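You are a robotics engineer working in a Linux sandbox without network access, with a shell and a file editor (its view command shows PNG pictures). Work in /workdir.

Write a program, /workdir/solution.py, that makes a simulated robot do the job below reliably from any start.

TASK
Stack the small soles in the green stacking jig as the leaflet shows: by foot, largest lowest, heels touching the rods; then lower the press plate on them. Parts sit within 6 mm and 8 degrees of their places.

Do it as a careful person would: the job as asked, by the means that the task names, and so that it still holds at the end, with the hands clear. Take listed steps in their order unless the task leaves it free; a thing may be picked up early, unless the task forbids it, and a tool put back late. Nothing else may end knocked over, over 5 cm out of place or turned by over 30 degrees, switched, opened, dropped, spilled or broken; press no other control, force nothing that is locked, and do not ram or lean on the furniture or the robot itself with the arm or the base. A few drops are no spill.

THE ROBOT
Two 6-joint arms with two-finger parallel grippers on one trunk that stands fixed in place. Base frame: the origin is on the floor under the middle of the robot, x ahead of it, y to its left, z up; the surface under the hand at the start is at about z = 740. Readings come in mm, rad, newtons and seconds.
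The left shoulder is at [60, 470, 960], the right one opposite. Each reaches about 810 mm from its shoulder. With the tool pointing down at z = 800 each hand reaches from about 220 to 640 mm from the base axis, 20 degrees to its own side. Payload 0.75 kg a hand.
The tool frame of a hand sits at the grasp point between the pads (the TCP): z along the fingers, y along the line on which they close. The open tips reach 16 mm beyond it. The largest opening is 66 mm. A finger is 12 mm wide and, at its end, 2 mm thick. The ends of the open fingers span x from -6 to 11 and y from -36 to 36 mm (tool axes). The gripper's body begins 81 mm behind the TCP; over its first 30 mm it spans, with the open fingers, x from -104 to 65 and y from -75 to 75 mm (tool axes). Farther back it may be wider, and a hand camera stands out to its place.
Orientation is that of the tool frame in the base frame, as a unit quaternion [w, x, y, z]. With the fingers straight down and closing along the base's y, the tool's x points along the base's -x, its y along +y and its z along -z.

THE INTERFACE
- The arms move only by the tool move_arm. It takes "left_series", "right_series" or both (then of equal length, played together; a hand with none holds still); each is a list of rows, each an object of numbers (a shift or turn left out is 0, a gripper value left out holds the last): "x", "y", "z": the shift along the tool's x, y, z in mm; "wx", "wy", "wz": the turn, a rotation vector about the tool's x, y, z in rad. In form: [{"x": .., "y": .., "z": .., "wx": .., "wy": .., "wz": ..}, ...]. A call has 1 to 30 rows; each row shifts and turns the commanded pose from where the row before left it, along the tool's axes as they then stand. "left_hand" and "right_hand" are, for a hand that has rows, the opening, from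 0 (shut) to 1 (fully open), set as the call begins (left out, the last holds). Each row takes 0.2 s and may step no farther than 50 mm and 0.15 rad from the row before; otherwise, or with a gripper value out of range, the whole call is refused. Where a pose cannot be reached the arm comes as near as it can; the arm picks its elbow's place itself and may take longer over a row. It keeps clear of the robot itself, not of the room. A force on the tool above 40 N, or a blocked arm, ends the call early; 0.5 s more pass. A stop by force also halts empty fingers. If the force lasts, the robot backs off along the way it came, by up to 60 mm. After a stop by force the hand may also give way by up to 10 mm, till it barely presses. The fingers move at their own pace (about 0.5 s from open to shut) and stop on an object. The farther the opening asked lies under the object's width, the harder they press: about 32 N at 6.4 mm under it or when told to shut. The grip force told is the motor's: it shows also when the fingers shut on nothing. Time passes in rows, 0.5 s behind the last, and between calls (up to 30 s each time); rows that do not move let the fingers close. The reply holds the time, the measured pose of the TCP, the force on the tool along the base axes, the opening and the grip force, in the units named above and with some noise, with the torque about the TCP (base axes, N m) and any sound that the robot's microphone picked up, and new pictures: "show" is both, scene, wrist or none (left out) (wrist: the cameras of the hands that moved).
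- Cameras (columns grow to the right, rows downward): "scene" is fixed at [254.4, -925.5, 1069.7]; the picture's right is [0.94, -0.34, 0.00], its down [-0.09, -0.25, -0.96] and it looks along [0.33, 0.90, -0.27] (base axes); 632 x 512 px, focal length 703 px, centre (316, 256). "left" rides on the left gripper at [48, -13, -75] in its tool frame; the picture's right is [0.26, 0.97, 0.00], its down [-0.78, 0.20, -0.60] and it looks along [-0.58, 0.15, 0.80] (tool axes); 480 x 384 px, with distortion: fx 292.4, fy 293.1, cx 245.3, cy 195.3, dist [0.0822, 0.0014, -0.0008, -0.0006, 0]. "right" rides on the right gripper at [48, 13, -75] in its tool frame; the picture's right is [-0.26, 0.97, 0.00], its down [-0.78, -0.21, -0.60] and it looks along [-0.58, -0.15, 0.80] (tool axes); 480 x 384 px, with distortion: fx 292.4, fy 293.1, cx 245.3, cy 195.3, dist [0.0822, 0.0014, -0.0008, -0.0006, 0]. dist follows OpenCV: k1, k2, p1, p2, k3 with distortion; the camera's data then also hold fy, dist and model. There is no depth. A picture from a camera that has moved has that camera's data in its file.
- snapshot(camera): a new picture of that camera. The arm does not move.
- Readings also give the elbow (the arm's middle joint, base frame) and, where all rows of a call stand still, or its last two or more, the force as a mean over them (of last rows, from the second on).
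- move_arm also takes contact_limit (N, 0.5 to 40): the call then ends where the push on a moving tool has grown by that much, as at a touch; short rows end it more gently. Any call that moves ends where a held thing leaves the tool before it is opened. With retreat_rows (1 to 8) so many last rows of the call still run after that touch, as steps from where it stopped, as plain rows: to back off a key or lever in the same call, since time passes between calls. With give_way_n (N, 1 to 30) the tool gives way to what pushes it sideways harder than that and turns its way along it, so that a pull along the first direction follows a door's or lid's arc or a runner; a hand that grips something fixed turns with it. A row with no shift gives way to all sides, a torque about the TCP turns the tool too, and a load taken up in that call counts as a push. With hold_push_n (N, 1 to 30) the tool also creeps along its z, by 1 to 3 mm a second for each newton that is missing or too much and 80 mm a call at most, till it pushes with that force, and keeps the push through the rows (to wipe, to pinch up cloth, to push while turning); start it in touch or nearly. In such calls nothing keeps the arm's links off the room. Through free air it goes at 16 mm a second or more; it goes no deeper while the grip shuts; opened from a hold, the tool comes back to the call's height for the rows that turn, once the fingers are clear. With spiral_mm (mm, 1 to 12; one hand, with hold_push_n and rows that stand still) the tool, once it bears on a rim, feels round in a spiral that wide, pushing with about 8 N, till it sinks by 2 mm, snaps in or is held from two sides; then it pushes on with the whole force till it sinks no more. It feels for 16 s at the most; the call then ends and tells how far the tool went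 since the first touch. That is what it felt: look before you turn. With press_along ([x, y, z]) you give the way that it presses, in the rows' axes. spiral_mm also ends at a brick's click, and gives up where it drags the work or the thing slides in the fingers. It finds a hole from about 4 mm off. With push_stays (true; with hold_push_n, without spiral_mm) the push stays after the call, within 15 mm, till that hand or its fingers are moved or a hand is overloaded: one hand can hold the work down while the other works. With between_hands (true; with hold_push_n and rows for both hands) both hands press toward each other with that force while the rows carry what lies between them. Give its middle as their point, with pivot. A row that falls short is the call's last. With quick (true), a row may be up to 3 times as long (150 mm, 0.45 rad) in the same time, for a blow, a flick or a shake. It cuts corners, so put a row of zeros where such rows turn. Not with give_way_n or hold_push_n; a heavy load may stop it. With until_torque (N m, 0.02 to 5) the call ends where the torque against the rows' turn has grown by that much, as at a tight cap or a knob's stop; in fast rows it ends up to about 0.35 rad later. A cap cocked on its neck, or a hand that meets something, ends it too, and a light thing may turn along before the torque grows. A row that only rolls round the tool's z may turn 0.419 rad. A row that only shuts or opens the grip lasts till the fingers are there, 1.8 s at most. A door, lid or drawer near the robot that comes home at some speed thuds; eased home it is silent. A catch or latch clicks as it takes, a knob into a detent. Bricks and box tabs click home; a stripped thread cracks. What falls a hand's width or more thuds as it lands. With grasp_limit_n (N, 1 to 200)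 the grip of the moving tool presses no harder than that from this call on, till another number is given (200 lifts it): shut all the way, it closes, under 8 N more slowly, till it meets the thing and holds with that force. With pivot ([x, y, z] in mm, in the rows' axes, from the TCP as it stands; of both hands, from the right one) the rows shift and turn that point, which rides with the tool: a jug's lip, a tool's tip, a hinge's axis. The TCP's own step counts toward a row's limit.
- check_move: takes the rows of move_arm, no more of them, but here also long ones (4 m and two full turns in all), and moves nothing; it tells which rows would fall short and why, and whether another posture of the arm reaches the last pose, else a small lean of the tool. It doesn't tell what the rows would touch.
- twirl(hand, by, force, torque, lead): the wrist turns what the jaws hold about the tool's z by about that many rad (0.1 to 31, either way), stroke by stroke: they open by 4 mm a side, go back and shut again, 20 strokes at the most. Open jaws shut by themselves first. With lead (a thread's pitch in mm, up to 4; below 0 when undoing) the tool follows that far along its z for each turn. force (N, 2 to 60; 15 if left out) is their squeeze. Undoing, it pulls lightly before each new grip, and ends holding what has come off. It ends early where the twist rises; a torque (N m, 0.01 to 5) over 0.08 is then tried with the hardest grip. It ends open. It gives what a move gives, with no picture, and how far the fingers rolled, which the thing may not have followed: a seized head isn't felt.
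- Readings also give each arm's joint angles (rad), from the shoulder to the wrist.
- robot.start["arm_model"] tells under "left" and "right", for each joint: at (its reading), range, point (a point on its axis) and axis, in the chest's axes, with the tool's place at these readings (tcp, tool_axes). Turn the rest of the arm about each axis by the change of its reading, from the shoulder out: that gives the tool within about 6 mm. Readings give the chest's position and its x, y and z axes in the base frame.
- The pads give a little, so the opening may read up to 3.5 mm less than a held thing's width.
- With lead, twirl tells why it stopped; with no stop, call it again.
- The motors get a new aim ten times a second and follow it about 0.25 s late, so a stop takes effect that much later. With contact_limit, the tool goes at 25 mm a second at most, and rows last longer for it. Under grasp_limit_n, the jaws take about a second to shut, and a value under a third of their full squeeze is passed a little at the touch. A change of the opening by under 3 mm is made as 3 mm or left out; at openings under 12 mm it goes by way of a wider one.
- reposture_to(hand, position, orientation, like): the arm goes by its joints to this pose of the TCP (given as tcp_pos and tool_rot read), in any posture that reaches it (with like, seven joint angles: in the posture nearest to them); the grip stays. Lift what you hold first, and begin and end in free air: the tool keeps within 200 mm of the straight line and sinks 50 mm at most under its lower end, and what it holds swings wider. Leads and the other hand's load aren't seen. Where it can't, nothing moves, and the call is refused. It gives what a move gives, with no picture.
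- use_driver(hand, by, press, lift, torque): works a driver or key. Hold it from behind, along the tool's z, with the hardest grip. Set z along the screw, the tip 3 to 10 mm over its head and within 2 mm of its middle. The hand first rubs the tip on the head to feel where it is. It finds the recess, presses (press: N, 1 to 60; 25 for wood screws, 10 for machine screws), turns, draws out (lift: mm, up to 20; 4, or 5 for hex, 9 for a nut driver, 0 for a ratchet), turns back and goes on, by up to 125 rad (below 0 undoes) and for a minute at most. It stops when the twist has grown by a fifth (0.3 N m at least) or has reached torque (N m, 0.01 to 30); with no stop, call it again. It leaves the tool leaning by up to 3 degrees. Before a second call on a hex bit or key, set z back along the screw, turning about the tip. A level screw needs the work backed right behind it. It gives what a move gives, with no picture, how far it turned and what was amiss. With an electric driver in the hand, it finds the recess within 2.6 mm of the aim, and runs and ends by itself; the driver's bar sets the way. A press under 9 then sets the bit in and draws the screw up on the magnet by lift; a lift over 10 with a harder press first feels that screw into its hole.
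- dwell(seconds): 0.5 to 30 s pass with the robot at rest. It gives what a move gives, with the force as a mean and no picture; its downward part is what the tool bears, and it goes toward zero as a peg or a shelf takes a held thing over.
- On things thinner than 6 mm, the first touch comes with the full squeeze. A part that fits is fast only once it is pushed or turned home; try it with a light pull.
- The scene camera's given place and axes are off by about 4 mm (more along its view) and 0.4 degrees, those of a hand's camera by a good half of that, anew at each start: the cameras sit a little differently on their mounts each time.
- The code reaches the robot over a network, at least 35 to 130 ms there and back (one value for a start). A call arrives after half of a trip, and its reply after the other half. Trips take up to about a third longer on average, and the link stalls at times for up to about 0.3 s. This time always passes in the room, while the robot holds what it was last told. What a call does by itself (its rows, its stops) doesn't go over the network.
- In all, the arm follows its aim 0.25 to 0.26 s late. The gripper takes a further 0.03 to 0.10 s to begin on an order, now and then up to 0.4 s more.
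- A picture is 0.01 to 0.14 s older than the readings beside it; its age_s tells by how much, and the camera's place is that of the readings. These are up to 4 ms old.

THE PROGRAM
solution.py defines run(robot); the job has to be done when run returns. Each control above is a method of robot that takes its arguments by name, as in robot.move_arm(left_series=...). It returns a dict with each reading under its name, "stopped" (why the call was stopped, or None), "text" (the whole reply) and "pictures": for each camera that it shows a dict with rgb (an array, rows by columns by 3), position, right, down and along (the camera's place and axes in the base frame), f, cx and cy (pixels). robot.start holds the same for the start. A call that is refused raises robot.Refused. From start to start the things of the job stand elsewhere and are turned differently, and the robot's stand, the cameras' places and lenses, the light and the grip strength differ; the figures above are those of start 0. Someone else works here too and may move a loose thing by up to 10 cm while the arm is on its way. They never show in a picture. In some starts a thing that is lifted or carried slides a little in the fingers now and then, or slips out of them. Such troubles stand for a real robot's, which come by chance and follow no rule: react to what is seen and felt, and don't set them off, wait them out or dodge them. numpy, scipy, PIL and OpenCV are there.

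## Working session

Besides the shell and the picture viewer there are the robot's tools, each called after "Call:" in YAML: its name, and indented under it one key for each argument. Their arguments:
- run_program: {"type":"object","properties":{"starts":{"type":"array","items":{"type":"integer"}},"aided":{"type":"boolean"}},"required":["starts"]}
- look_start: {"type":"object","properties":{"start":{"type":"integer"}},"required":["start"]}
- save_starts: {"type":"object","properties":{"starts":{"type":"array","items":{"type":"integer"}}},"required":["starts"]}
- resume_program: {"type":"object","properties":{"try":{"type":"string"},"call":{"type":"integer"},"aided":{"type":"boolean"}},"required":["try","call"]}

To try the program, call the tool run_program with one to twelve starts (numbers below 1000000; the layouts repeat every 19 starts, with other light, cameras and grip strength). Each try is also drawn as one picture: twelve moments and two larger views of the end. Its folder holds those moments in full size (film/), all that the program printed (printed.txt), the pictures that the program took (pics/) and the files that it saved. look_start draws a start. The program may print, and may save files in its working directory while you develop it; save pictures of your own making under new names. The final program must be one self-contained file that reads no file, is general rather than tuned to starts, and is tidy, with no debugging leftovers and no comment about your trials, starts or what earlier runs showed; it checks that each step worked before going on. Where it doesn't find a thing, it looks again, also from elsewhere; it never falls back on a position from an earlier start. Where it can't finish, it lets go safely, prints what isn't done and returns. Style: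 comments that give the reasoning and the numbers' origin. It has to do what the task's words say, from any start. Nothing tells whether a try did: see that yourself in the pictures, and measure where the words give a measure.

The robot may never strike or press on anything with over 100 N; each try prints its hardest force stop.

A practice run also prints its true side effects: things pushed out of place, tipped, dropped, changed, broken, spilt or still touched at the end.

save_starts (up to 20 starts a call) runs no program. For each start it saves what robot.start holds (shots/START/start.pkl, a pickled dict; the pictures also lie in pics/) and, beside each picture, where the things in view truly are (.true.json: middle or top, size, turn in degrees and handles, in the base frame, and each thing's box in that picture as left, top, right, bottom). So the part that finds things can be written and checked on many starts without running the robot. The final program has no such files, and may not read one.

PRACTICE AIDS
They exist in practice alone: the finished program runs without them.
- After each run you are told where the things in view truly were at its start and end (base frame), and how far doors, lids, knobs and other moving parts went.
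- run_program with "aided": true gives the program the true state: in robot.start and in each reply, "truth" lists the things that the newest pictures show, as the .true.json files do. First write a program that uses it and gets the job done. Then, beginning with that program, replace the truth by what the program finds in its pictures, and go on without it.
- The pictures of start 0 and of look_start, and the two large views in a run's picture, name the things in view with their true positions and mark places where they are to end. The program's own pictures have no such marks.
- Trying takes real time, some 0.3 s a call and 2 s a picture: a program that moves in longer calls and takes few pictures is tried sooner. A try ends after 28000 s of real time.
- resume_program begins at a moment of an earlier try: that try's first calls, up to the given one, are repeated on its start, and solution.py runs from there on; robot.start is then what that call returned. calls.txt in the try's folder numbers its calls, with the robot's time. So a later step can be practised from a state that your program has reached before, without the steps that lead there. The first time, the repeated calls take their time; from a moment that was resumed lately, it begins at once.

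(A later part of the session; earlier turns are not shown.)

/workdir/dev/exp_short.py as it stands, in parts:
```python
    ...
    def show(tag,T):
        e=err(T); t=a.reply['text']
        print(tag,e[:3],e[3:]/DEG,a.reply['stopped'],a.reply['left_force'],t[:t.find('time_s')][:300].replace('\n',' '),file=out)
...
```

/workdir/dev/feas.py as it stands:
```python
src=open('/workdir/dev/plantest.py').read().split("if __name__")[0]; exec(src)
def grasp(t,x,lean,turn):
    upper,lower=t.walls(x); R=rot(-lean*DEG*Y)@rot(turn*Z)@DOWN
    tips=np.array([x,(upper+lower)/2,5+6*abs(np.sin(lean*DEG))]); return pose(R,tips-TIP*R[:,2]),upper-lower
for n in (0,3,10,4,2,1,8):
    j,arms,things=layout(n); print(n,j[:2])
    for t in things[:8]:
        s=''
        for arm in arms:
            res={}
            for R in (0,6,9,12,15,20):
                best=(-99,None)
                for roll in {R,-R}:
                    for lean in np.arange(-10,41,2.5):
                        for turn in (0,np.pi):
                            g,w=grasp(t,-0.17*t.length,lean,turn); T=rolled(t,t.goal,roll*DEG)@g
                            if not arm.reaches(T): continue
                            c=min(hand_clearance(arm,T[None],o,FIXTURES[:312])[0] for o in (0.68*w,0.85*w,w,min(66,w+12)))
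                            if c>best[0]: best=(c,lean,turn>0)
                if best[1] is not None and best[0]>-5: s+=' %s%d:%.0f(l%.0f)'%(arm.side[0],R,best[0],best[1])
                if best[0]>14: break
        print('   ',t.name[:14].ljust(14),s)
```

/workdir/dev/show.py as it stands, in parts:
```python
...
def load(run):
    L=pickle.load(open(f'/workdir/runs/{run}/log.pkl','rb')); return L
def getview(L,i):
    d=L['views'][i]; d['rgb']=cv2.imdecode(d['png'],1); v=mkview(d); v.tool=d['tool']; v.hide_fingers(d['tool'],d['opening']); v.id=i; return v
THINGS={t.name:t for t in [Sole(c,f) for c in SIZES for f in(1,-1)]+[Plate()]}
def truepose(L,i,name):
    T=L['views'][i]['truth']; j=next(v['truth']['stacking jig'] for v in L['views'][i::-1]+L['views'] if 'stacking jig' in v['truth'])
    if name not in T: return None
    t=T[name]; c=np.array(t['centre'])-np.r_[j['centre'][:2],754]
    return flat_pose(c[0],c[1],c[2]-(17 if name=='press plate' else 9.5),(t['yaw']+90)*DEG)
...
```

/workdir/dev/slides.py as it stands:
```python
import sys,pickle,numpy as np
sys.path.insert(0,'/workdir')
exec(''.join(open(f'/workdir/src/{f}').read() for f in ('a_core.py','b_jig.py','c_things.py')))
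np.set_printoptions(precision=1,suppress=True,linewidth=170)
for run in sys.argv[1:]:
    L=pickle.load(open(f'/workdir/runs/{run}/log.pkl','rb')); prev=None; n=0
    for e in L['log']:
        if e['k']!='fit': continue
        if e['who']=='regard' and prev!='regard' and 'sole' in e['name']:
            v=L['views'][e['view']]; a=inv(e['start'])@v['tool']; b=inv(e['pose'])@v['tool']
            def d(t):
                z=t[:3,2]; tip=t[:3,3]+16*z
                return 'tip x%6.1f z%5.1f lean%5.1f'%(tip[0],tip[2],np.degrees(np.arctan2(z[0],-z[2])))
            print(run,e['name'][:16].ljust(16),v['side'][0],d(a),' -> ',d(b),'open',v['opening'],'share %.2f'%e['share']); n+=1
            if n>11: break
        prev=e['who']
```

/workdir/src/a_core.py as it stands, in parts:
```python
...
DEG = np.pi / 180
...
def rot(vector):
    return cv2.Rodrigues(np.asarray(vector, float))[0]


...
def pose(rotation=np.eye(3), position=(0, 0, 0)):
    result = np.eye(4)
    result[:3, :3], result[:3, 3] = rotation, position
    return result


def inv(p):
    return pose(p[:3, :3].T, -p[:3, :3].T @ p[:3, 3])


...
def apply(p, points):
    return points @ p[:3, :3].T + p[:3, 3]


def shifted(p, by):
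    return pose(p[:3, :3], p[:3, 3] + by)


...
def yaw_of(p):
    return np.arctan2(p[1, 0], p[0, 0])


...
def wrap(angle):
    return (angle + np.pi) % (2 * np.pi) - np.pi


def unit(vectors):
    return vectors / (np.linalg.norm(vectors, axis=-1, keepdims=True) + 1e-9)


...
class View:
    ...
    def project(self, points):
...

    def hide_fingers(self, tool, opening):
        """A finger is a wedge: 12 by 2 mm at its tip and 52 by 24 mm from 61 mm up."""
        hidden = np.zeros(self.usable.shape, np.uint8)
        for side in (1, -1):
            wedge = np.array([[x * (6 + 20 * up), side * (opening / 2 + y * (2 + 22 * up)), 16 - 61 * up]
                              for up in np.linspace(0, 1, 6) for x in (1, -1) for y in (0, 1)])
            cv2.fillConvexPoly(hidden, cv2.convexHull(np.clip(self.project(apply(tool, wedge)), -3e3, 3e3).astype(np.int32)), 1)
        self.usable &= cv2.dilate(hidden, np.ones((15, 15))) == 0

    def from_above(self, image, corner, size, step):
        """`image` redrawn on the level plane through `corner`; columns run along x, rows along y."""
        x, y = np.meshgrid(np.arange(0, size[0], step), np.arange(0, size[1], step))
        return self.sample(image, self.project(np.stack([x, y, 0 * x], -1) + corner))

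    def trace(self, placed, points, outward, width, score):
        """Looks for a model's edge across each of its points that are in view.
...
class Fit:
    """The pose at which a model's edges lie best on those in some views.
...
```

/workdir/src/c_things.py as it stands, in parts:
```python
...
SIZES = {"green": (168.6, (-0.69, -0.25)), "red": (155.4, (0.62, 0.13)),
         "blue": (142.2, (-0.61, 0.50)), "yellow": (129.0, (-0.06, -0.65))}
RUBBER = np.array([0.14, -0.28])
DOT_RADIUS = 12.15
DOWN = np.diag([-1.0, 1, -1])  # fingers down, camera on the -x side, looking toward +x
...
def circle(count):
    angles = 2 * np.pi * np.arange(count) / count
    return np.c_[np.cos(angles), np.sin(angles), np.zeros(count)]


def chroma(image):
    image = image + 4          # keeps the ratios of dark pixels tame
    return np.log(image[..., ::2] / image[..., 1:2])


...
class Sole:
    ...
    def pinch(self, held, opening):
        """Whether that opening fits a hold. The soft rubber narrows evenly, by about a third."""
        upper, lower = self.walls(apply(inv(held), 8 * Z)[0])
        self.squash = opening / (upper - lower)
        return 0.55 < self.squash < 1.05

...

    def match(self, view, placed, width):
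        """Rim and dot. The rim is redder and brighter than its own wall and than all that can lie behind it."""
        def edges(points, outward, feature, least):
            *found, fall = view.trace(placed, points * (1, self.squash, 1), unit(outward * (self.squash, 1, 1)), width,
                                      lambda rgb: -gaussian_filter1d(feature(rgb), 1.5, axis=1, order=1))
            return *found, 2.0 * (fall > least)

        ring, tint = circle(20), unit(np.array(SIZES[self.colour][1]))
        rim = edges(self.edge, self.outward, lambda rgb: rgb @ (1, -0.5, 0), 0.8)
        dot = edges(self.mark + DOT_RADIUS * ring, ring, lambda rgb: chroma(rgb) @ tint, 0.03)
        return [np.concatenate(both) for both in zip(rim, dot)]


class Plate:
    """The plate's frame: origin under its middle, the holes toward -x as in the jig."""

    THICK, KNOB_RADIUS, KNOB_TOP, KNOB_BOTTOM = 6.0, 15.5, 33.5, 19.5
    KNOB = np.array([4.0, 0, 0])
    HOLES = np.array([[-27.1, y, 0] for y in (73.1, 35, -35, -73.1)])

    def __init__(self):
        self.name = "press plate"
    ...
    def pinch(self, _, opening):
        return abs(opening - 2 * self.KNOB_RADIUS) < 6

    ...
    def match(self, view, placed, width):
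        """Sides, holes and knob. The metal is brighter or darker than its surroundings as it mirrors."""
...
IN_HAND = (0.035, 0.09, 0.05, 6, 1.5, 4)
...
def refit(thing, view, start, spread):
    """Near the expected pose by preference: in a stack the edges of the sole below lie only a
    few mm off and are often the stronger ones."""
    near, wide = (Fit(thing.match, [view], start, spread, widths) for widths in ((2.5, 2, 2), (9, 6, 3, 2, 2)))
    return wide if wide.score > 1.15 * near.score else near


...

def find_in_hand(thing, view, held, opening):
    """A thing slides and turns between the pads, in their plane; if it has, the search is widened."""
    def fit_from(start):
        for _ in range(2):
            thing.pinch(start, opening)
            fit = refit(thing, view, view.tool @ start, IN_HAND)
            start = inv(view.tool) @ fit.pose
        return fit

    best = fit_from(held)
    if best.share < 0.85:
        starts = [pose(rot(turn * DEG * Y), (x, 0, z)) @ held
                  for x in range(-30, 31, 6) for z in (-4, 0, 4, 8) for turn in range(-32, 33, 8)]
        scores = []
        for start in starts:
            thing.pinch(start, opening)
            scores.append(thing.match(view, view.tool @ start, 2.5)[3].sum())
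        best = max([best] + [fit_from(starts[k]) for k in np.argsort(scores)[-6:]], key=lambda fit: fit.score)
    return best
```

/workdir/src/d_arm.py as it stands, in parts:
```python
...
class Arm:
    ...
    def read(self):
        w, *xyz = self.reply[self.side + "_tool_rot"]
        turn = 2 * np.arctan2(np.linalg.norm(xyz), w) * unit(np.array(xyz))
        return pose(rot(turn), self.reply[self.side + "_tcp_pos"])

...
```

```bash
cd /workdir && sed -i 's/for R in (0,6/for RR in (0,6/; s/{R,-R}/{RR,-RR}/; s/(arm.side\[0\],R,/(arm.side[0],RR,/' dev/feas.py && python3 dev/feas.py
```

```text
0 [540. -30.]
    green-dot left  l6:6(l10) l9:11(l8) l12:15(l5) r20:3(l10)
    green-dot righ  r0:18(l2)
    red-dot left s  l0:-3(l15) l6:4(l10) l9:8(l8) l12:11(l5) l15:14(l2) r12:-4(l18) r15:-3(l15) r20:4(l10)
    red-dot right   r0:17(l0)
    blue-dot left   l0:-4(l15) l6:5(l8) l9:9(l5) l12:13(l2) l15:16(l0) r12:-1(l18) r15:5(l12) r20:11(l8)
    blue-dot right  r0:13(l0) r6:19(l-5)
    yellow-dot lef  l0:2(l15) l6:8(l8) l9:10(l5) l12:12(l2) l15:14(l0) l20:18(l-5) r6:-3(l22) r9:-1(l20) r12:2(l15) r15:5(l12) r20:9(l8)
    yellow-dot rig  l20:-2(l30) r0:15(l-2)
3 [540.  20.]
    green-dot left  l0:18(l2)
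    green-dot righ  l20:-2(l12) r0:-2(l15) r6:10(l8) r9:14(l5)
    red-dot left s  l0:13(l2) l6:20(l-2)
    red-dot right   l15:-4(l18) l20:0(l12) r0:-0(l12) r6:7(l8) r9:11(l5) r12:14(l2) r15:17(l0)
    blue-dot left   l0:10(l2) l6:16(l-2) r20:-3(l25)
    blue-dot right  l12:-3(l20) l15:1(l18) l20:9(l10) r0:-1(l12) r6:8(l5) r9:11(l2) r12:15(l0)
    yellow-dot lef  l0:13(l0) l6:17(l-5) r15:-4(l32) r20:0(l25)
    yellow-dot rig  l9:-3(l22) l12:-0(l20) l15:3(l15) l20:8(l10) r0:6(l10) r6:10(l5) r9:12(l2) r12:14(l0) r15:16(l-2)
10 [540.  70.]
    green-dot left  l0:30(l-8)
    green-dot righ  l6:2(l12) l9:5(l10) l12:9(l8) l15:14(l5) l20:18(l0) r12:-3(l18) r15:3(l12) r20:11(l8)
    red-dot left s  l0:25(l-8)
    red-dot right   l6:1(l12) l9:5(l10) l12:10(l5) l15:14(l2) l20:18(l0) r9:-5(l18) r12:-1(l15) r15:3(l12) r20:10(l8)
    blue-dot left   l0:25(l-10)
    blue-dot right  l0:-5(l18) l6:2(l10) l9:6(l8) l12:10(l5) l15:14(l2) l20:21(l-2) r9:-2(l18) r12:2(l15) r15:7(l10) r20:14(l5)
    yellow-dot lef  l0:21(l-10)
    yellow-dot rig  l0:-0(l18) l6:6(l10) l9:8(l8) l12:10(l5) l15:12(l2) l20:16(l-2) r6:-2(l20) r9:0(l18) r12:4(l12) r15:7(l10) r20:11(l5)
4 [490. -80.]
    green-dot left  l6:2(l12) l9:7(l10) l12:15(l5) r0:18(l2)
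    green-dot righ  r0:34(l-10)
    red-dot left s  l6:1(l12) l9:8(l8) l12:11(l5) l15:14(l2) r0:13(l2) r6:22(l-5)
    red-dot right   r0:29(l-10)
    blue-dot left   l6:2(l10) l9:6(l8) l12:13(l2) l15:16(l0) r0:13(l0) r6:19(l-5)
    blue-dot right  r0:25(l-10)
    yellow-dot lef  l0:-0(l18) l6:6(l10) l9:8(l8) l12:12(l2) l15:14(l0) l20:18(l-5) r0:13(l0) r6:17(l-5)
    yellow-dot rig  r0:21(l-10)
2 [490. -30.]
    green-dot left  l0:18(l2) r6:2(l12) r9:9(l8) r12:14(l5) r15:18(l2)
    green-dot righ  r0:34(l-10)
    red-dot left s  l0:13(l2) l6:20(l-2) r6:1(l12) r9:8(l8) r12:10(l5) r15:17(l0)
    red-dot right   l20:-4(l15) r0:29(l-10)
    blue-dot left   l0:10(l2) l6:19(l-5) r0:-5(l18) r6:2(l10) r9:6(l8) r12:12(l2) r15:16(l0)
    blue-dot right  l15:-4(l22) l20:6(l15) r0:25(l-10)
    yellow-dot lef  l0:13(l0) l6:17(l-5) r0:-0(l18) r6:6(l10) r9:10(l5) r12:12(l2) r15:14(l0) r20:20(l-8)
    yellow-dot rig  l12:-3(l28) l15:-0(l20) l20:6(l12) r0:21(l-10)
1 [490.  20.]
    green-dot left  l0:34(l-10) r20:-2(l12)
    green-dot righ  l6:-2(l15) l9:0(l12) l12:9(l8) l15:14(l5) l20:18(l0) r0:22(l0)
    red-dot left s  l0:29(l-10) r15:-4(l18) r20:0(l12)
    red-dot right   l6:-2(l15) l9:5(l10) l12:8(l8) l15:14(l2) l20:22(l-2) r0:17(l0)
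    blue-dot left   l0:25(l-10) r15:1(l18) r20:9(l10)
    blue-dot right  l6:-2(l15) l9:4(l10) l12:7(l8) l15:14(l2) l20:21(l-2) r0:13(l0) r6:22(l-8)
    yellow-dot lef  l0:21(l-10) r9:-4(l28) r12:-2(l22) r15:2(l18) r20:8(l10)
    yellow-dot rig  l0:-4(l22) l6:4(l12) l9:6(l10) l12:10(l5) l15:12(l2) l20:16(l-2) r0:15(l-2)
8 [440. 120.]
    green-dot left  l0:34(l-10)
    green-dot righ  l0:34(l-10) r6:-2(l15) r9:7(l10) r12:11(l8) r15:18(l2)
    red-dot left s  l0:29(l-10)
    red-dot right   l0:29(l-10) r6:-2(l15) r9:5(l10) r12:11(l5) r15:17(l0)
    blue-dot left   l0:25(l-10)
    blue-dot right  l0:25(l-10) r6:-2(l15) r9:4(l10) r12:10(l5) r15:16(l0)
    yellow-dot lef  l0:21(l-10)
    yellow-dot rig  l0:21(l-10) r6:4(l12) r9:8(l8) r12:10(l5) r15:14(l0) r20:20(l-8)
```

```bash
cd /workdir
grep -n "PLAN press" -A45 runs/015_start8/trace.txt | cut -c1-200 | tail -42
```

```text
293:308   549 PLAN press plate right F x6 lean10/34 roll0 goal
294-311   565       mv r travel [-119. -307.   88.] miss [-1.5  0.4 -0.8] [ 0.4 -0.1 -0. ] F [1.3, 0.5, 2.0] o 65.9 st307
295-313   567    fit track press plate v88 n121 s1.00 sc92 (-122.5 -307.7 1.3 y4.9 r-0.1 p0.1) d(0.4 -0.3 0.0 y-0.0 r-0.1 p0.1) true(-122 -307 2.0 y5 t0)
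296-314   569       mv r pick [-118. -307.   52.] miss [-1.2  0.4  0.5] [0.1 0.  0. ] F [1.0, 1.3, 1.3] o 47.0 st304
297-315   569    fit track press plate v89 n106 s1.00 sc72 (-122.6 -307.9 1.2 y4.8 r-0.1 p0.1) d(-0.1 -0.2 -0.1 y-0.1 r-0.0 p0.1) true(-122 -307 2.0 y5 t0)
298-316   570       mv r pick [-119. -308.   52.] miss [-2.1 -0.9 -2.1] [-0.3  0.4  0. ] F [-2.6, -2.2, 1.0] o 47.0 st304
299-317   571       mv r settle [-119. -308.   52.] miss [-0.7 -0.  -1.1] [ 0.   0.1 -0.1] F [0.8, 0.2, -1.4] o 47.0 st304
300-318   573       mv r pick [-119. -308.   28.] miss [1.  0.7 0.4] [-0.2 -0.1  0.3] F [-2.6, -1.8, 1.7] o 47.0 st305
301-320   578       mv r pick [-119. -308.   73.] miss [-0.2 -1.8 -2.1] [ 0.1  0.4 -0.1] F [2.6, 1.8, -4.6] o 29.3 st306
302-321   578    fit regard press plate v90 n68 s0.97 sc39 (-123.8 -310.5 43.7 y4.3 r0.2 p0.9) d(-0.5 -0.4 -0.8 y-0.3 r0.3 p0.4) true(-123 -310 45.0 y4 t0)
303-322   582       mv r travel [-50.   1. 150.] miss [-0.1 -1.3 -5.2] [-1.  -0.   0.3] F [-5.0, -7.4, -3.2] o 29.3 st584
304-323   582    fit regard press plate v91 n67 s0.96 sc35 (-55.0 -2.4 117.6 y0.3 r-0.8 p0.1) d(-0.0 0.0 -0.2 y0.0 r0.2 p0.1) true(-55 -2 119.0 y0 t1)
305-324   584       mv r thread [-51.   1. 131.] miss [ 1.6 -0.2  3.1] [-0.1 -0.2 -0.1] F [0.2, 0.8, -1.2] o 29.3 st581
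306-325   584    fit regard press plate v92 n68 s0.97 sc36 (-53.4 -0.6 106.3 y-0.2 r-0.2 p-0.3) d(0.0 -0.0 0.1 y0.0 r0.0 p-0.1) true(-53 0 108.0 y0 t1)
307-326   585       mv r settle [-50.   1. 130.] miss [1.7 0.1 0.6] [-0.1 -0.3 -0.3] F [0.9, 1.9, -0.5] o 29.3 st581
308-327   586       mv r settle [-50.   1. 130.] miss [-1.5 -0.3 -3.1] [-0.1  0.4  0.2] F [2.0, 2.0, -2.6] o 29.3 st581
309-328   587       mv r settle [-50.   1. 130.] miss [-1.5 -0.8 -5.3] [-0.1  0.4  0.2] F [-2.2, -3.6, -4.2] o 29.3 st581
310-329   588       mv r settle [-50.   1. 130.] miss [ 0.6 -1.  -3.3] [-0.3 -0.1 -0.2] F [0.7, 2.1, -3.5] o 29.3 st581
311-330   589       mv r settle [-50.   1. 130.] miss [ 0.3 -0.7 -2.8] [-0.3 -0.2 -0.1] F [1.1, 0.6, -4.0] o 29.3 st581
312-331   590       mv r settle [-50.   1. 130.] miss [-0.7 -0.1 -2.3] [-0.2  0.1 -0.1] F [-1.2, -0.7, -3.9] o 29.3 st581
313-332   591       mv r settle [-50.   1. 130.] miss [-0.1  0.9  2.3] [0.1 0.1 0. ] F [-1.5, -1.2, -3.5] o 29.3 st581
314-333   592       mv r settle [-50.   1. 130.] miss [0.2 1.  0.8] [ 0.3  0.1 -0.1] F [4.8, 7.4, -2.2] o 29.3 st581
315-334   594       mv r thread [-50.   1. 117.] miss [0.5 1.5 9. ] [ 0.5 -0.6  0. ] F [0.8, 0.6, -0.2] o 29.3 st580
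316-336   596       mv r thread [-50.   1. 101.] miss [ 2.   2.2 18.4] [ 1.4 -0.  -0.6] F [-2.4, -4.6, 7.4] o 28.8 st578
317-339   600       mv r let_go [-48.   2. 172.] miss [-0.   0.8 -1.2] [-0.1 -0.   0.5] F [0.0, 0.1, -2.9] o 46.8 st589
318-341   607       mv r park [-157. -546.  266.] miss [-3.7 -0.  -0.3] [ 2.4 -1.3 -0.4] F [3.2, 0.6, 0.9] o 46.8 st349
319-342   611       mv l travel [-78. -29. 200.] miss [ 0.6 -0.1 -3.9] [ 0.5  0.4 -0.2] F [-0.4, -0.3, 1.3] o 65.9 st443
320-343   611    fit track press plate v95 n139 s0.94 sc111 (-55.7 0.8 75.1 y-0.4 r0.2 p0.1) d(-0.9 0.8 -0.9 y-0.4 r0.2 p0.1) true(-55 0 76.0 y0 t0)
321-343   611    fit level press plate v95 n139 s0.94 sc107 (-55.7 0.8 75.1 y-0.4 r0.0 p0.0) d(-0.0 0.0 0.1 y-0.0 r-0.2 p-0.1) true(-55 0 76.0 y0 t0)
322-344   618       mv l park [-153.  294.  266.] miss [-2.4 -0.5  0.3] [-0.7 -0.4  0.3] F [2.3, -0.6, 0.4] o 65.9 st354
```

```bash
cd /workdir && grep -n "regard" runs/016_start11/trace.txt | cut -c1-200 | head -20; grep -n "regard" runs/016_start10/trace.txt | cut -c1-200 | head -10
```

```text
69: 61   123    fit regard green-dot left sole v24 n58 s0.98 sc46 (19.5 -207.5 36.7 y-2.1 r0.6 p0.5) d(0.2 -0.1 -0.2 y0.5 r0.7 p0.7) true(21 -208 37.5 y-2 t0)
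71: 64   136    fit regard green-dot left sole v25 n46 s0.79 sc32 (-191.0 63.3 19.7 y90.0 r-1.4 p0.7) d(-0.4 -0.2 -0.1 y-0.1 r-1.3 p1.0) true(-191 65 20.5 y90 t1)
89: 83   165    fit regard green-dot left sole v29 n47 s0.77 sc32 (-191.1 62.6 26.4 y89.8 r-0.9 p0.9) d(-1.1 -0.0 -0.5 y0.1 r-0.8 p0.8) true(-191 64 27.5 y90 t0)
91: 85   172    fit regard green-dot left sole v30 n59 s1.00 sc52 (24.3 52.7 28.2 y0.0 r-0.2 p-1.0) d(0.4 0.2 0.4 y0.0 r0.2 p-0.9) true(25 53 29.5 y0 t1)
96: 90   177    fit regard green-dot left sole v31 n58 s0.98 sc47 (-5.6 52.3 8.9 y-0.4 r-1.7 p-0.1) d(0.3 -0.5 0.7 y-0.2 r-1.8 p-0.4) true(-5 53 9.5 y0 t1)
114:108   199    fit regard green-dot right sole v36 n38 s0.43 sc22 (27.9 202.4 30.7 y2.0 r-0.2 p-19.8) d(2.6 -0.9 -6.4 y1.5 r-0.3 p-20.2) true(46 203 38.5 y1 t1)
116:110   206    fit regard green-dot right sole v37 n44 s0.61 sc32 (-189.9 65.4 10.8 y89.3 r-0.0 p-12.4) d(4.8 -0.3 -4.5 y-0.5 r-0.2 p-12.3) true(-190 82 16.5 y90 t1)
135:129   237    fit regard green-dot right sole v41 n45 s0.82 sc31 (-193.1 81.3 27.1 y91.4 r-0.7 p1.0) d(2.9 -0.7 -1.9 y-0.3 r0.7 p0.9) true(-194 82 27.5 y92 t1)
137:133   254    fit regard green-dot right sole v42 n55 s1.00 sc41 (25.6 -52.6 24.9 y0.2 r-0.3 p-0.4) d(0.1 -0.0 0.8 y0.2 r0.1 p-0.8) true(26 -52 24.5 y0 t1)
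140:136   257    fit regard green-dot right sole v43 n41 s0.76 sc32 (-3.5 -51.9 6.5 y-0.0 r-0.2 p0.4) d(-0.1 -0.1 -0.4 y-0.0 r-0.3 p0.4) true(-3 -52 6.5 y0 t0)
159:157   299    fit regard red-dot left sole v48 n54 s0.98 sc48 (14.2 -407.0 40.0 y26.8 r1.3 p-1.7) d(0.4 -0.8 0.4 y-1.3 r1.2 p-1.2) true(14 -408 39.5 y27 t0)
161:161   319    fit regard red-dot left sole v49 n54 s0.98 sc48 (17.8 58.4 51.3 y1.6 r5.4 p-0.7) d(0.1 0.1 -0.5 y0.2 r-0.2 p0.8) true(18 57 50.5 y1 t5)
67: 59   115    fit regard green-dot left sole v21 n44 s1.00 sc39 (24.6 -205.8 36.3 y4.2 r0.6 p0.3) d(6.4 0.6 1.6 y0.1 r0.8 p-0.3) true(26 -207 36.5 y4 t1)
69: 63   130    fit regard green-dot left sole v22 n37 s0.88 sc34 (-192.3 32.7 17.0 y75.1 r0.1 p1.4) d(1.5 -0.1 -0.2 y-0.1 r-0.0 p1.4) true(-192 31 16.5 y75 t1)
86: 82   161    fit regard green-dot left sole v26 n46 s0.59 sc30 (-194.1 17.4 21.6 y75.0 r1.6 p-7.9) d(-13.2 0.4 -4.8 y0.3 r1.4 p-7.9) true(-189 31 27.5 y76 t0)
88: 84   164    fit regard green-dot left sole v27 n43 s0.75 sc31 (-191.3 31.5 17.0 y91.1 r-0.4 p1.6) d(1.0 -0.1 -0.5 y1.3 r-0.2 p1.4) true(-191 32 18.5 y91 t0)
102:100   184    fit regard green-dot left sole v31 n38 s0.72 sc30 (-191.6 29.4 28.4 y88.3 r-0.5 p1.2) d(-1.5 -0.7 1.2 y-1.4 r0.0 p0.9) true(-191 30 30.5 y89 t0)
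104:102   192    fit regard green-dot left sole v32 n55 s0.98 sc48 (25.9 55.8 28.8 y0.7 r-0.0 p-1.7) d(0.4 0.1 0.5 y0.6 r0.2 p-1.1) true(26 55 29.5 y1 t2)
107:105   194    fit regard green-dot left sole v33 n53 s0.95 sc38 (-4.6 54.2 7.4 y-0.1 r-1.8 p-0.8) d(0.6 -0.6 1.5 y-0.3 r-2.2 p-1.0) true(-4 54 6.5 y0 t0)
124:122   216    fit regard green-dot right sole v38 n46 s0.96 sc38 (28.7 192.8 40.1 y-5.0 r0.9 p1.0) d(18.2 -1.4 1.8 y-2.2 r0.8 p0.4) true(28 193 41.5 y-5 t0)
126:124   221    fit regard green-dot right sole v39 n42 s0.53 sc29 (-192.4 12.4 8.6 y90.9 r0.3 p-16.0) d(-14.9 -0.8 -8.6 y0.9 r0.4 p-16.2) true(-193 27 18.5 y91 t1)
140:140   242    fit regard green-dot right sole v43 n43 s0.91 sc33 (-192.3 50.3 33.5 y90.4 r0.1 p-0.1) d(18.3 -0.8 5.1 y-0.8 r0.2 p-0.3) true(-192 50 33.5 y91 t0)
```

```bash
cd /workdir && python3 dev/show.py 016_start10 26 27 31 39 && cp v/a.png v/b.png && python3 dev/show.py 016_start11 25 36 37 43
```

```text
(no output)
```

View /workdir/v/b.png

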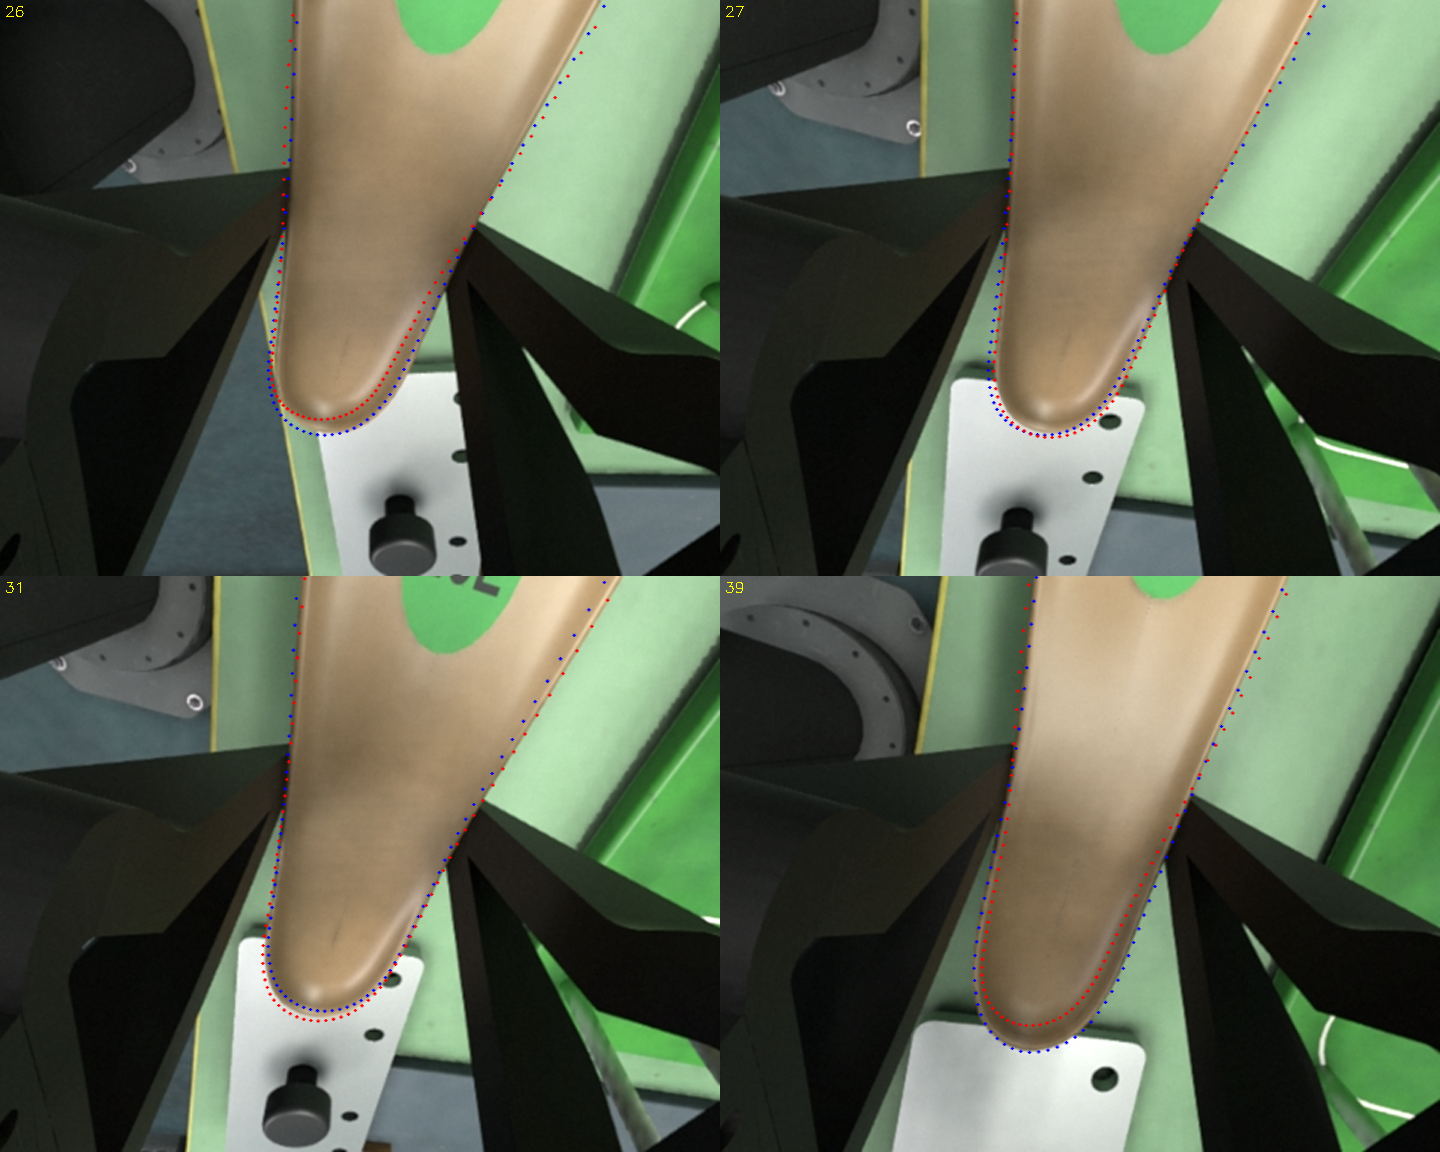

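View /workdir/v/a.png

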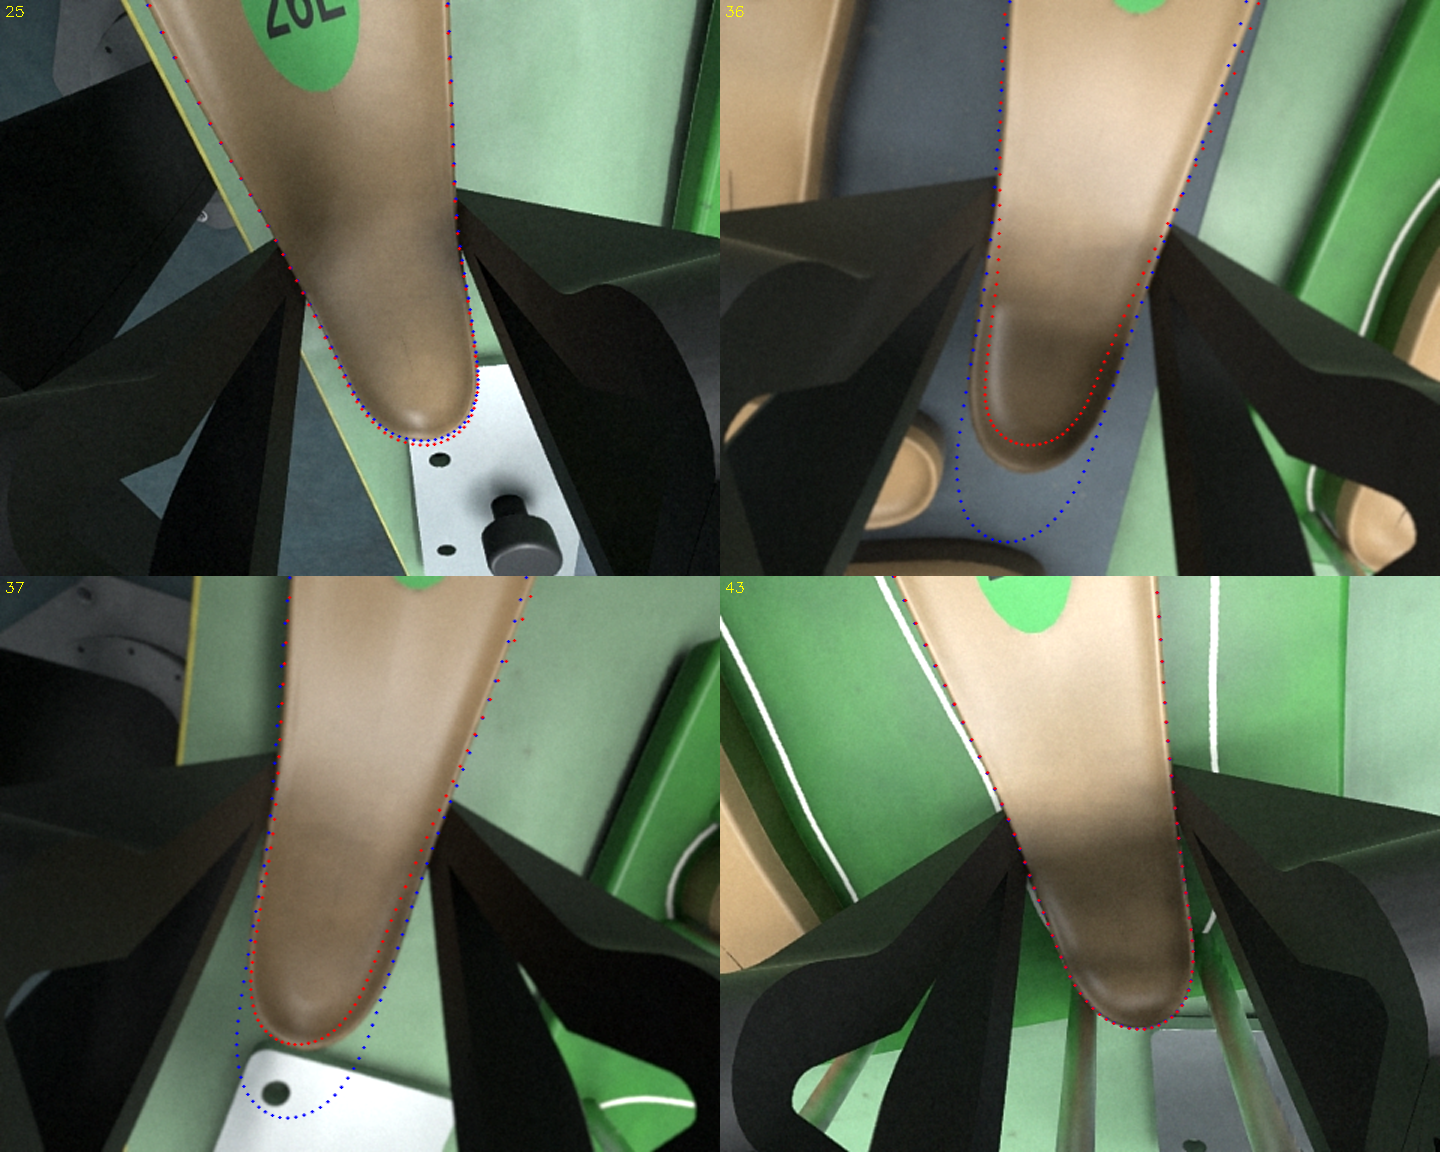

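```bash
cd /workdir && python3 - <<'E'
import re
s=open('src/c_things.py').read()
old=s[s.index('    def match(self, view, placed, width):\n        """Rim and dot.'):s.index('class Plate:')]
new='''    def match(self, view, placed, width):
        """Rim and dot. The rim is brighter than its own wall and, where that is hidden, warmer in
        colour than all that can lie behind it, other soles aside."""
        def fall(feature):
            return -gaussian_filter1d(feature, 1.5, axis=1, order=1)

        def rim(rgb):
            return np.maximum(fall(rgb @ (1, -0.5, 0)), GAIN * skyline[:, None] * fall(chroma(rgb) @ WARM))

        def edges(points, outward, score, least):
            *found, best = view.trace(placed, points * (1, self.squash, 1), unit(outward * (self.squash, 1, 1)), width, score)
            return *found, 2.0 * (best > least)

        camera = apply(inv(placed), view.pose[:3, 3]) / (1, self.squash, 1)
        skyline = ((camera - self.edge) * self.outward).sum(1) < 0
        ring, tint = circle(20), unit(np.array(SIZES[self.colour][1]))
        dot = edges(self.mark + DOT_RADIUS * ring, ring, lambda rgb: fall(chroma(rgb) @ tint), 0.03)
        return [np.concatenate(both) for both in zip(edges(self.edge, self.outward, rim, 0.8), dot)]


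'''
s=s.replace(old,new).replace('DOT_RADIUS = 12.15','GAIN, WARM = 100, (1, -0.5)\nDOT_RADIUS = 12.15')
open('src/c_things.py','w').write(s)
E
cat > dev/bench_hand.py <<'E'
exec(open('/workdir/dev/show.py').read().split("if __name__")[0])
import time
def cases(runs,who='regard',most=30):
    for run in runs:
        L=load(run); n=0
        for e in L['log']:
            if e['k']=='fit' and e['who']==who and 'sole' in e['name'] and n<most:
                T=truepose(L,e['view'],e['name'])
                if T is not None: n+=1; yield run,getview(L,e['view']),THINGS[e['name']],e['start'],T
def err(t,p,T): return np.r_[apply(p,9.5*Z)-apply(T,9.5*Z),wrap(yaw_of(p)-yaw_of(T))/DEG]
if __name__=='__main__':
    C=list(cases(['015_start8','016_start1','016_start0','016_start10','016_start11'],most=24)); print(len(C))
    for GAIN,WARM in ((0,(1,-.5)),(60,(1,-.5)),(150,(1,-.5)),(150,(1,-1)),(150,(1,0)),(300,(1,-.5))):
        t0=time.time(); E=[];S=[]
        for run,v,t,start,T in C:
            f=find_in_hand(t,v,inv(v.tool)@start,v.opening); E.append(err(t,f.pose,T)); S.append(f.share)
        E=np.array(E);S=np.array(S); d=np.linalg.norm(E[:,:3],axis=1)
        print(GAIN,WARM,'share<.7:',(S<.7).sum(),'<.85:',(S<.85).sum(),'err>3:',(d>3).sum(),'>5:',(d>5).sum(),'bad accepted',((d>5)&(S>.7)).sum(),'med',np.median(E,0),'mad',np.median(abs(E-np.median(E,0)),0),'%.0fs'%(time.time()-t0))
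E
python3 dev/bench_hand.py
```

```text
104
0 (1, -0.5) share<.7: 8 <.85: 23 err>3: 14 >5: 7 bad accepted 0 med [-0.4  -0.1  -0.87  0.02] mad [0.43 0.78 0.67 0.35] 13s
60 (1, -0.5) share<.7: 0 <.85: 3 err>3: 4 >5: 0 bad accepted 0 med [-0.36  0.2  -0.93 -0.04] mad [0.4  0.68 0.52 0.32] 6s
150 (1, -0.5) share<.7: 1 <.85: 3 err>3: 6 >5: 2 bad accepted 1 med [-0.39  0.2  -0.21 -0.07] mad [0.47 0.71 0.63 0.33] 6s
150 (1, -1) share<.7: 3 <.85: 5 err>3: 7 >5: 3 bad accepted 0 med [-0.41  0.19 -0.12 -0.12] mad [0.43 0.72 0.67 0.36] 10s
150 (1, 0) share<.7: 2 <.85: 4 err>3: 5 >5: 2 bad accepted 0 med [-0.41  0.23 -0.39 -0.06] mad [0.38 0.68 0.64 0.29] 7s
300 (1, -0.5) share<.7: 5 <.85: 8 err>3: 9 >5: 6 bad accepted 1 med [-0.51  0.19 -0.15 -0.09] mad [0.4  0.73 0.65 0.32] 10s
```

```bash
cd /workdir && python3 - <<'E'
s=open('src/c_things.py').read()
old=s[s.index('def find_in_hand('):]
new='''def find_in_hand(thing, view, held, opening):
    """A thing can slide and turn between the pads, in their plane; if it has, the search is widened."""
    def fit_from(start):
        for _ in range(2):
            thing.pinch(start, opening)
            fit = refit(thing, view, view.tool @ start, IN_HAND)
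            start = inv(view.tool) @ fit.pose
        return fit

    best = fit_from(held)
    if best.share < 0.9:
        along = unit(np.cross(Y, held[:3, 2]))
        starts = [pose(rot(turn * DEG * Y)) @ shifted(held, slide * along + sink * held[:3, 2])
                  for slide in range(-35, 36, 5) for sink in (3, -1, -5) for turn in range(-36, 37, 6)]
        scores = []
        for start in starts:
            thing.pinch(start, opening)
            scores.append(thing.match(view, view.tool @ start, 2.5)[3].sum())
        best = max([best] + [fit_from(starts[k]) for k in np.argsort(scores)[-8:]], key=lambda fit: fit.score)
    return best
'''
s=s.replace(old,new).replace('GAIN, WARM = 100,','GAIN, WARM = 60,')
open('src/c_things.py','w').write(s)
E
cat > dev/bench_hand2.py <<'E'
exec(open('/workdir/dev/bench_hand.py').read().split("if __name__")[0])
C=list(cases(['015_start8','016_start1','016_start0','016_start10','016_start11'],most=24)); print(len(C))
good=[inv(v.tool)@find_in_hand(t,v,inv(v.tool)@start,v.opening).pose for run,v,t,start,T in C]
for GAIN,WARM in ((40,(1,-.5)),(60,(1,-.5)),(80,(1,-.3))):
  for mag in (0,.3,1):
    rng=np.random.default_rng(0); t0=time.time(); E=[];S=[]
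    for (run,v,t,start,T),h in list(zip(C,good))[::1 if mag<1 else 2]:
        h=pose(rot(rng.uniform(-25,25)*mag*DEG*Y))@shifted(h,mag*(rng.uniform(-25,25)*h[:3,0]+rng.uniform(-2,6)*h[:3,2]))
        f=find_in_hand(t,v,h,v.opening); E.append(err(t,f.pose,T)); S.append(f.share)
    E=np.array(E);S=np.array(S); d=np.linalg.norm(E[:,:3],axis=1)
    print(GAIN,mag,'share<.7:',(S<.7).sum(),'<.85:',(S<.85).sum(),'err>3:',(d>3).sum(),'>5:',(d>5).sum(),'bad accepted',S[(d>5)&(S>.7)],d[(d>5)&(S>.7)],'mad',np.median(abs(E-np.median(E,0)),0),'%.0fs'%(time.time()-t0))
E
python3 dev/bench_hand2.py
```

```text
Traceback (most recent call last):
  File "/workdir/dev/bench_hand2.py", line 1, in <module>
    exec(open('/workdir/dev/bench_hand.py').read().split("if __name__")[0])
    ~~~~^^^^^^^^^^^^^^^^^^^^^^^^^^^^^^^^^^^^^^^^^^^^^^^^^^^^^^^^^^^^^^^^^^^
  File "<string>", line 1
    exec(open('/workdir/dev/show.py').read().split("
                                                   ^
SyntaxError: unterminated string literal (detected at line 1)
```

```bash
cd /workdir && sed -i '1s/split("if __name__")/split("\\nif __name__")/' dev/bench_hand2.py && time python3 dev/bench_hand2.py
```

```text
104
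40 0 share<.7: 0 <.85: 2 err>3: 6 >5: 0 bad accepted [] [] mad [0.4  0.66 0.52 0.33] 5s
40 0.3 share<.7: 0 <.85: 3 err>3: 7 >5: 0 bad accepted [] [] mad [0.4  0.66 0.57 0.29] 11s
40 1 share<.7: 0 <.85: 0 err>3: 3 >5: 0 bad accepted [] [] mad [0.39 0.73 0.57 0.28] 14s
60 0 share<.7: 0 <.85: 3 err>3: 5 >5: 0 bad accepted [] [] mad [0.39 0.64 0.54 0.34] 6s
60 0.3 share<.7: 0 <.85: 5 err>3: 4 >5: 1 bad accepted [0.78] [5.38] mad [0.4  0.67 0.57 0.34] 11s
60 1 share<.7: 0 <.85: 1 err>3: 5 >5: 0 bad accepted [] [] mad [0.33 0.75 0.56 0.28] 13s
80 0 share<.7: 0 <.85: 4 err>3: 4 >5: 0 bad accepted [] [] mad [0.39 0.62 0.56 0.33] 6s
80 0.3 share<.7: 0 <.85: 5 err>3: 4 >5: 1 bad accepted [0.77] [5.73] mad [0.4  0.65 0.57 0.34] 10s
80 1 share<.7: 0 <.85: 1 err>3: 4 >5: 0 bad accepted [] [] mad [0.37 0.75 0.47 0.28] 14s
real	1m40.367s
user	1m39.972s
sys	0m0.240s
```

```bash
cd /workdir && python3 - <<'E'
s=open('src/c_things.py').read()
s=s.replace("GAIN, WARM = 60, (1, -0.5)\n","").replace("GAIN * skyline[:, None] * fall(chroma(rgb) @ WARM))","50 * skyline[:, None] * fall(chroma(rgb) @ (1, -0.5)))")
open('src/c_things.py','w').write(s)
s=open('src/a_core.py').read()
old=s[s.index('    def hide_fingers('):s.index('    def from_above(')]
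new='''    def hide(self, points, margin):
        """Leaves out what a convex thing with these corners covers, and so many pixels more."""
        hull = cv2.convexHull(np.clip(self.project(points), -3e3, 3e3).astype(np.int32))
        hidden = cv2.fillConvexPoly(np.zeros(self.usable.shape, np.uint8), hull, 1)
        self.usable &= cv2.dilate(hidden, np.ones((2 * margin + 1, 2 * margin + 1))) == 0

    def hide_fingers(self, tool, opening):
        """A finger is a wedge: 12 by 2 mm at its tip and 52 by 24 mm from 61 mm up."""
        for side in (1, -1):
            wedge = np.array([[x * (6 + 20 * up), side * (opening / 2 + y * (2 + 22 * up)), 16 - 61 * up]
                              for up in np.linspace(0, 1, 6) for x in (1, -1) for y in (0, 1)])
            self.hide(apply(tool, wedge), 7)

'''
s=s.replace(old,new); open('src/a_core.py','w').write(s)
E
cat > dev/bench_jig.py <<'E'
exec(open('/workdir/dev/show.py').read().split("\nif __name__")[0])
for run in sys.argv[1:]:
    L=load(run); poses={}; seen=set(); j0=next(v['truth']['stacking jig'] for v in L['views'] if 'stacking jig' in v['truth'])
    for e in L['log']:
        if e['k']!='fit' or e['who']!='track': continue
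        poses[e['name']]=e['pose']
        if np.abs(e['pose'][:2,3]).max()<80 and e['view'] not in seen:
            seen.add(e['view']); v=getview(L,e['view'])
            for n,p in poses.items():
                if np.abs(p[:2,3]).max()<80: v.hide(apply(p,THINGS[n].body),1)
            f=Fit(match_lines,[v],np.eye(4),(1e-3,1e-3,0.03,5,5,0.5),(8,5,3,2,2)); j=L['views'][e['view']]['truth'].get('stacking jig',j0)
            print(run,e['view'],e['name'][:14].ljust(14),'n',f.count,'s%.2f'%f.share,f.pose[:3,3],'%.2f'%(yaw_of(f.pose)/DEG),'true',np.subtract(j['centre'],j0['centre']),j['yaw'], 'sig',np.sqrt(np.diag(np.linalg.inv(f.information[2:5,2:5]+1e-6*np.eye(3))))*[57,1,1])
E
python3 dev/bench_jig.py 015_start8 016_start1 016_start11 016_start10
```

```text
015_start8 32 green-dot left n 137 s1.00 [ 0.19 -0.07  0.3 ] 0.01 true [0. 0. 0.] -90.0 sig [0.06 0.07 0.04]
015_start8 39 green-dot righ n 73 s1.00 [-0.1  -0.15 -0.06] -0.00 true [0. 0. 0.] -90.0 sig [0.04 0.07 0.05]
015_start8 51 red-dot left s n 107 s1.00 [ 0.3  -0.04  0.07] 0.01 true [0. 0. 0.] -90.0 sig [0.06 0.08 0.05]
015_start8 58 red-dot right  n 70 s1.00 [-0.23 -0.08  0.03] 0.00 true [0. 0. 0.] -90.0 sig [0.04 0.07 0.05]
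015_start8 65 blue-dot left  n 105 s0.98 [ 0.21  0.22 -0.02] -0.01 true [0. 0. 0.] -90.0 sig [0.07 0.1  0.05]
015_start8 72 blue-dot right n 69 s1.00 [-0.13 -0.02  0.02] -0.01 true [0. 0. 0.] -90.0 sig [0.05 0.08 0.06]
015_start8 79 yellow-dot lef n 105 s0.98 [0.15 0.13 0.07] 0.02 true [0. 0. 0.] -90.0 sig [0.07 0.1  0.05]
015_start8 86 yellow-dot rig n 86 s0.98 [0.26 0.13 0.02] -0.00 true [0. 0. 0.] -90.0 sig [0.08 0.13 0.06]
015_start8 95 press plate    n 13 s1.00 [-0.94  0.24 -0.03] 0.25 true [0. 0. 0.] -90.0 sig [0.8  1.72 0.44]
016_start1 41 green-dot left n 139 s1.00 [0.   0.44 0.2 ] -0.03 true [0. 0. 0.] -90.0 sig [0.05 0.06 0.04]
016_start1 53 green-dot righ n 92 s1.00 [-0.27 -0.27  0.05] 0.03 true [0. 0. 0.] -90.0 sig [0.06 0.07 0.05]
016_start1 68 red-dot left s n 99 s0.99 [ 0.23  0.26 -0.21] -0.05 true [0. 0. 0.] -90.0 sig [0.05 0.07 0.05]
016_start1 75 red-dot right  n 75 s1.00 [-0.1   0.47 -0.16] 0.01 true [0. 0. 0.] -90.0 sig [0.04 0.07 0.05]
016_start1 82 blue-dot left  n 99 s0.99 [-0.04  0.43 -0.14] -0.06 true [0. 0. 0.] -90.0 sig [0.06 0.09 0.05]
016_start11 32 green-dot left n 122 s1.00 [0.11 0.35 0.45] 0.01 true [0. 0. 0.] -90.0 sig [0.06 0.06 0.04]
016_start11 44 green-dot righ n 96 s1.00 [0.02 0.18 0.11] 0.01 true [0. 0. 0.] -90.0 sig [0.06 0.07 0.05]
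016_start10 34 green-dot left n 132 s1.00 [ 0.2   0.25 -0.05] 0.01 true [0. 0. 0.] -90.0 sig [0.06 0.06 0.04]
```

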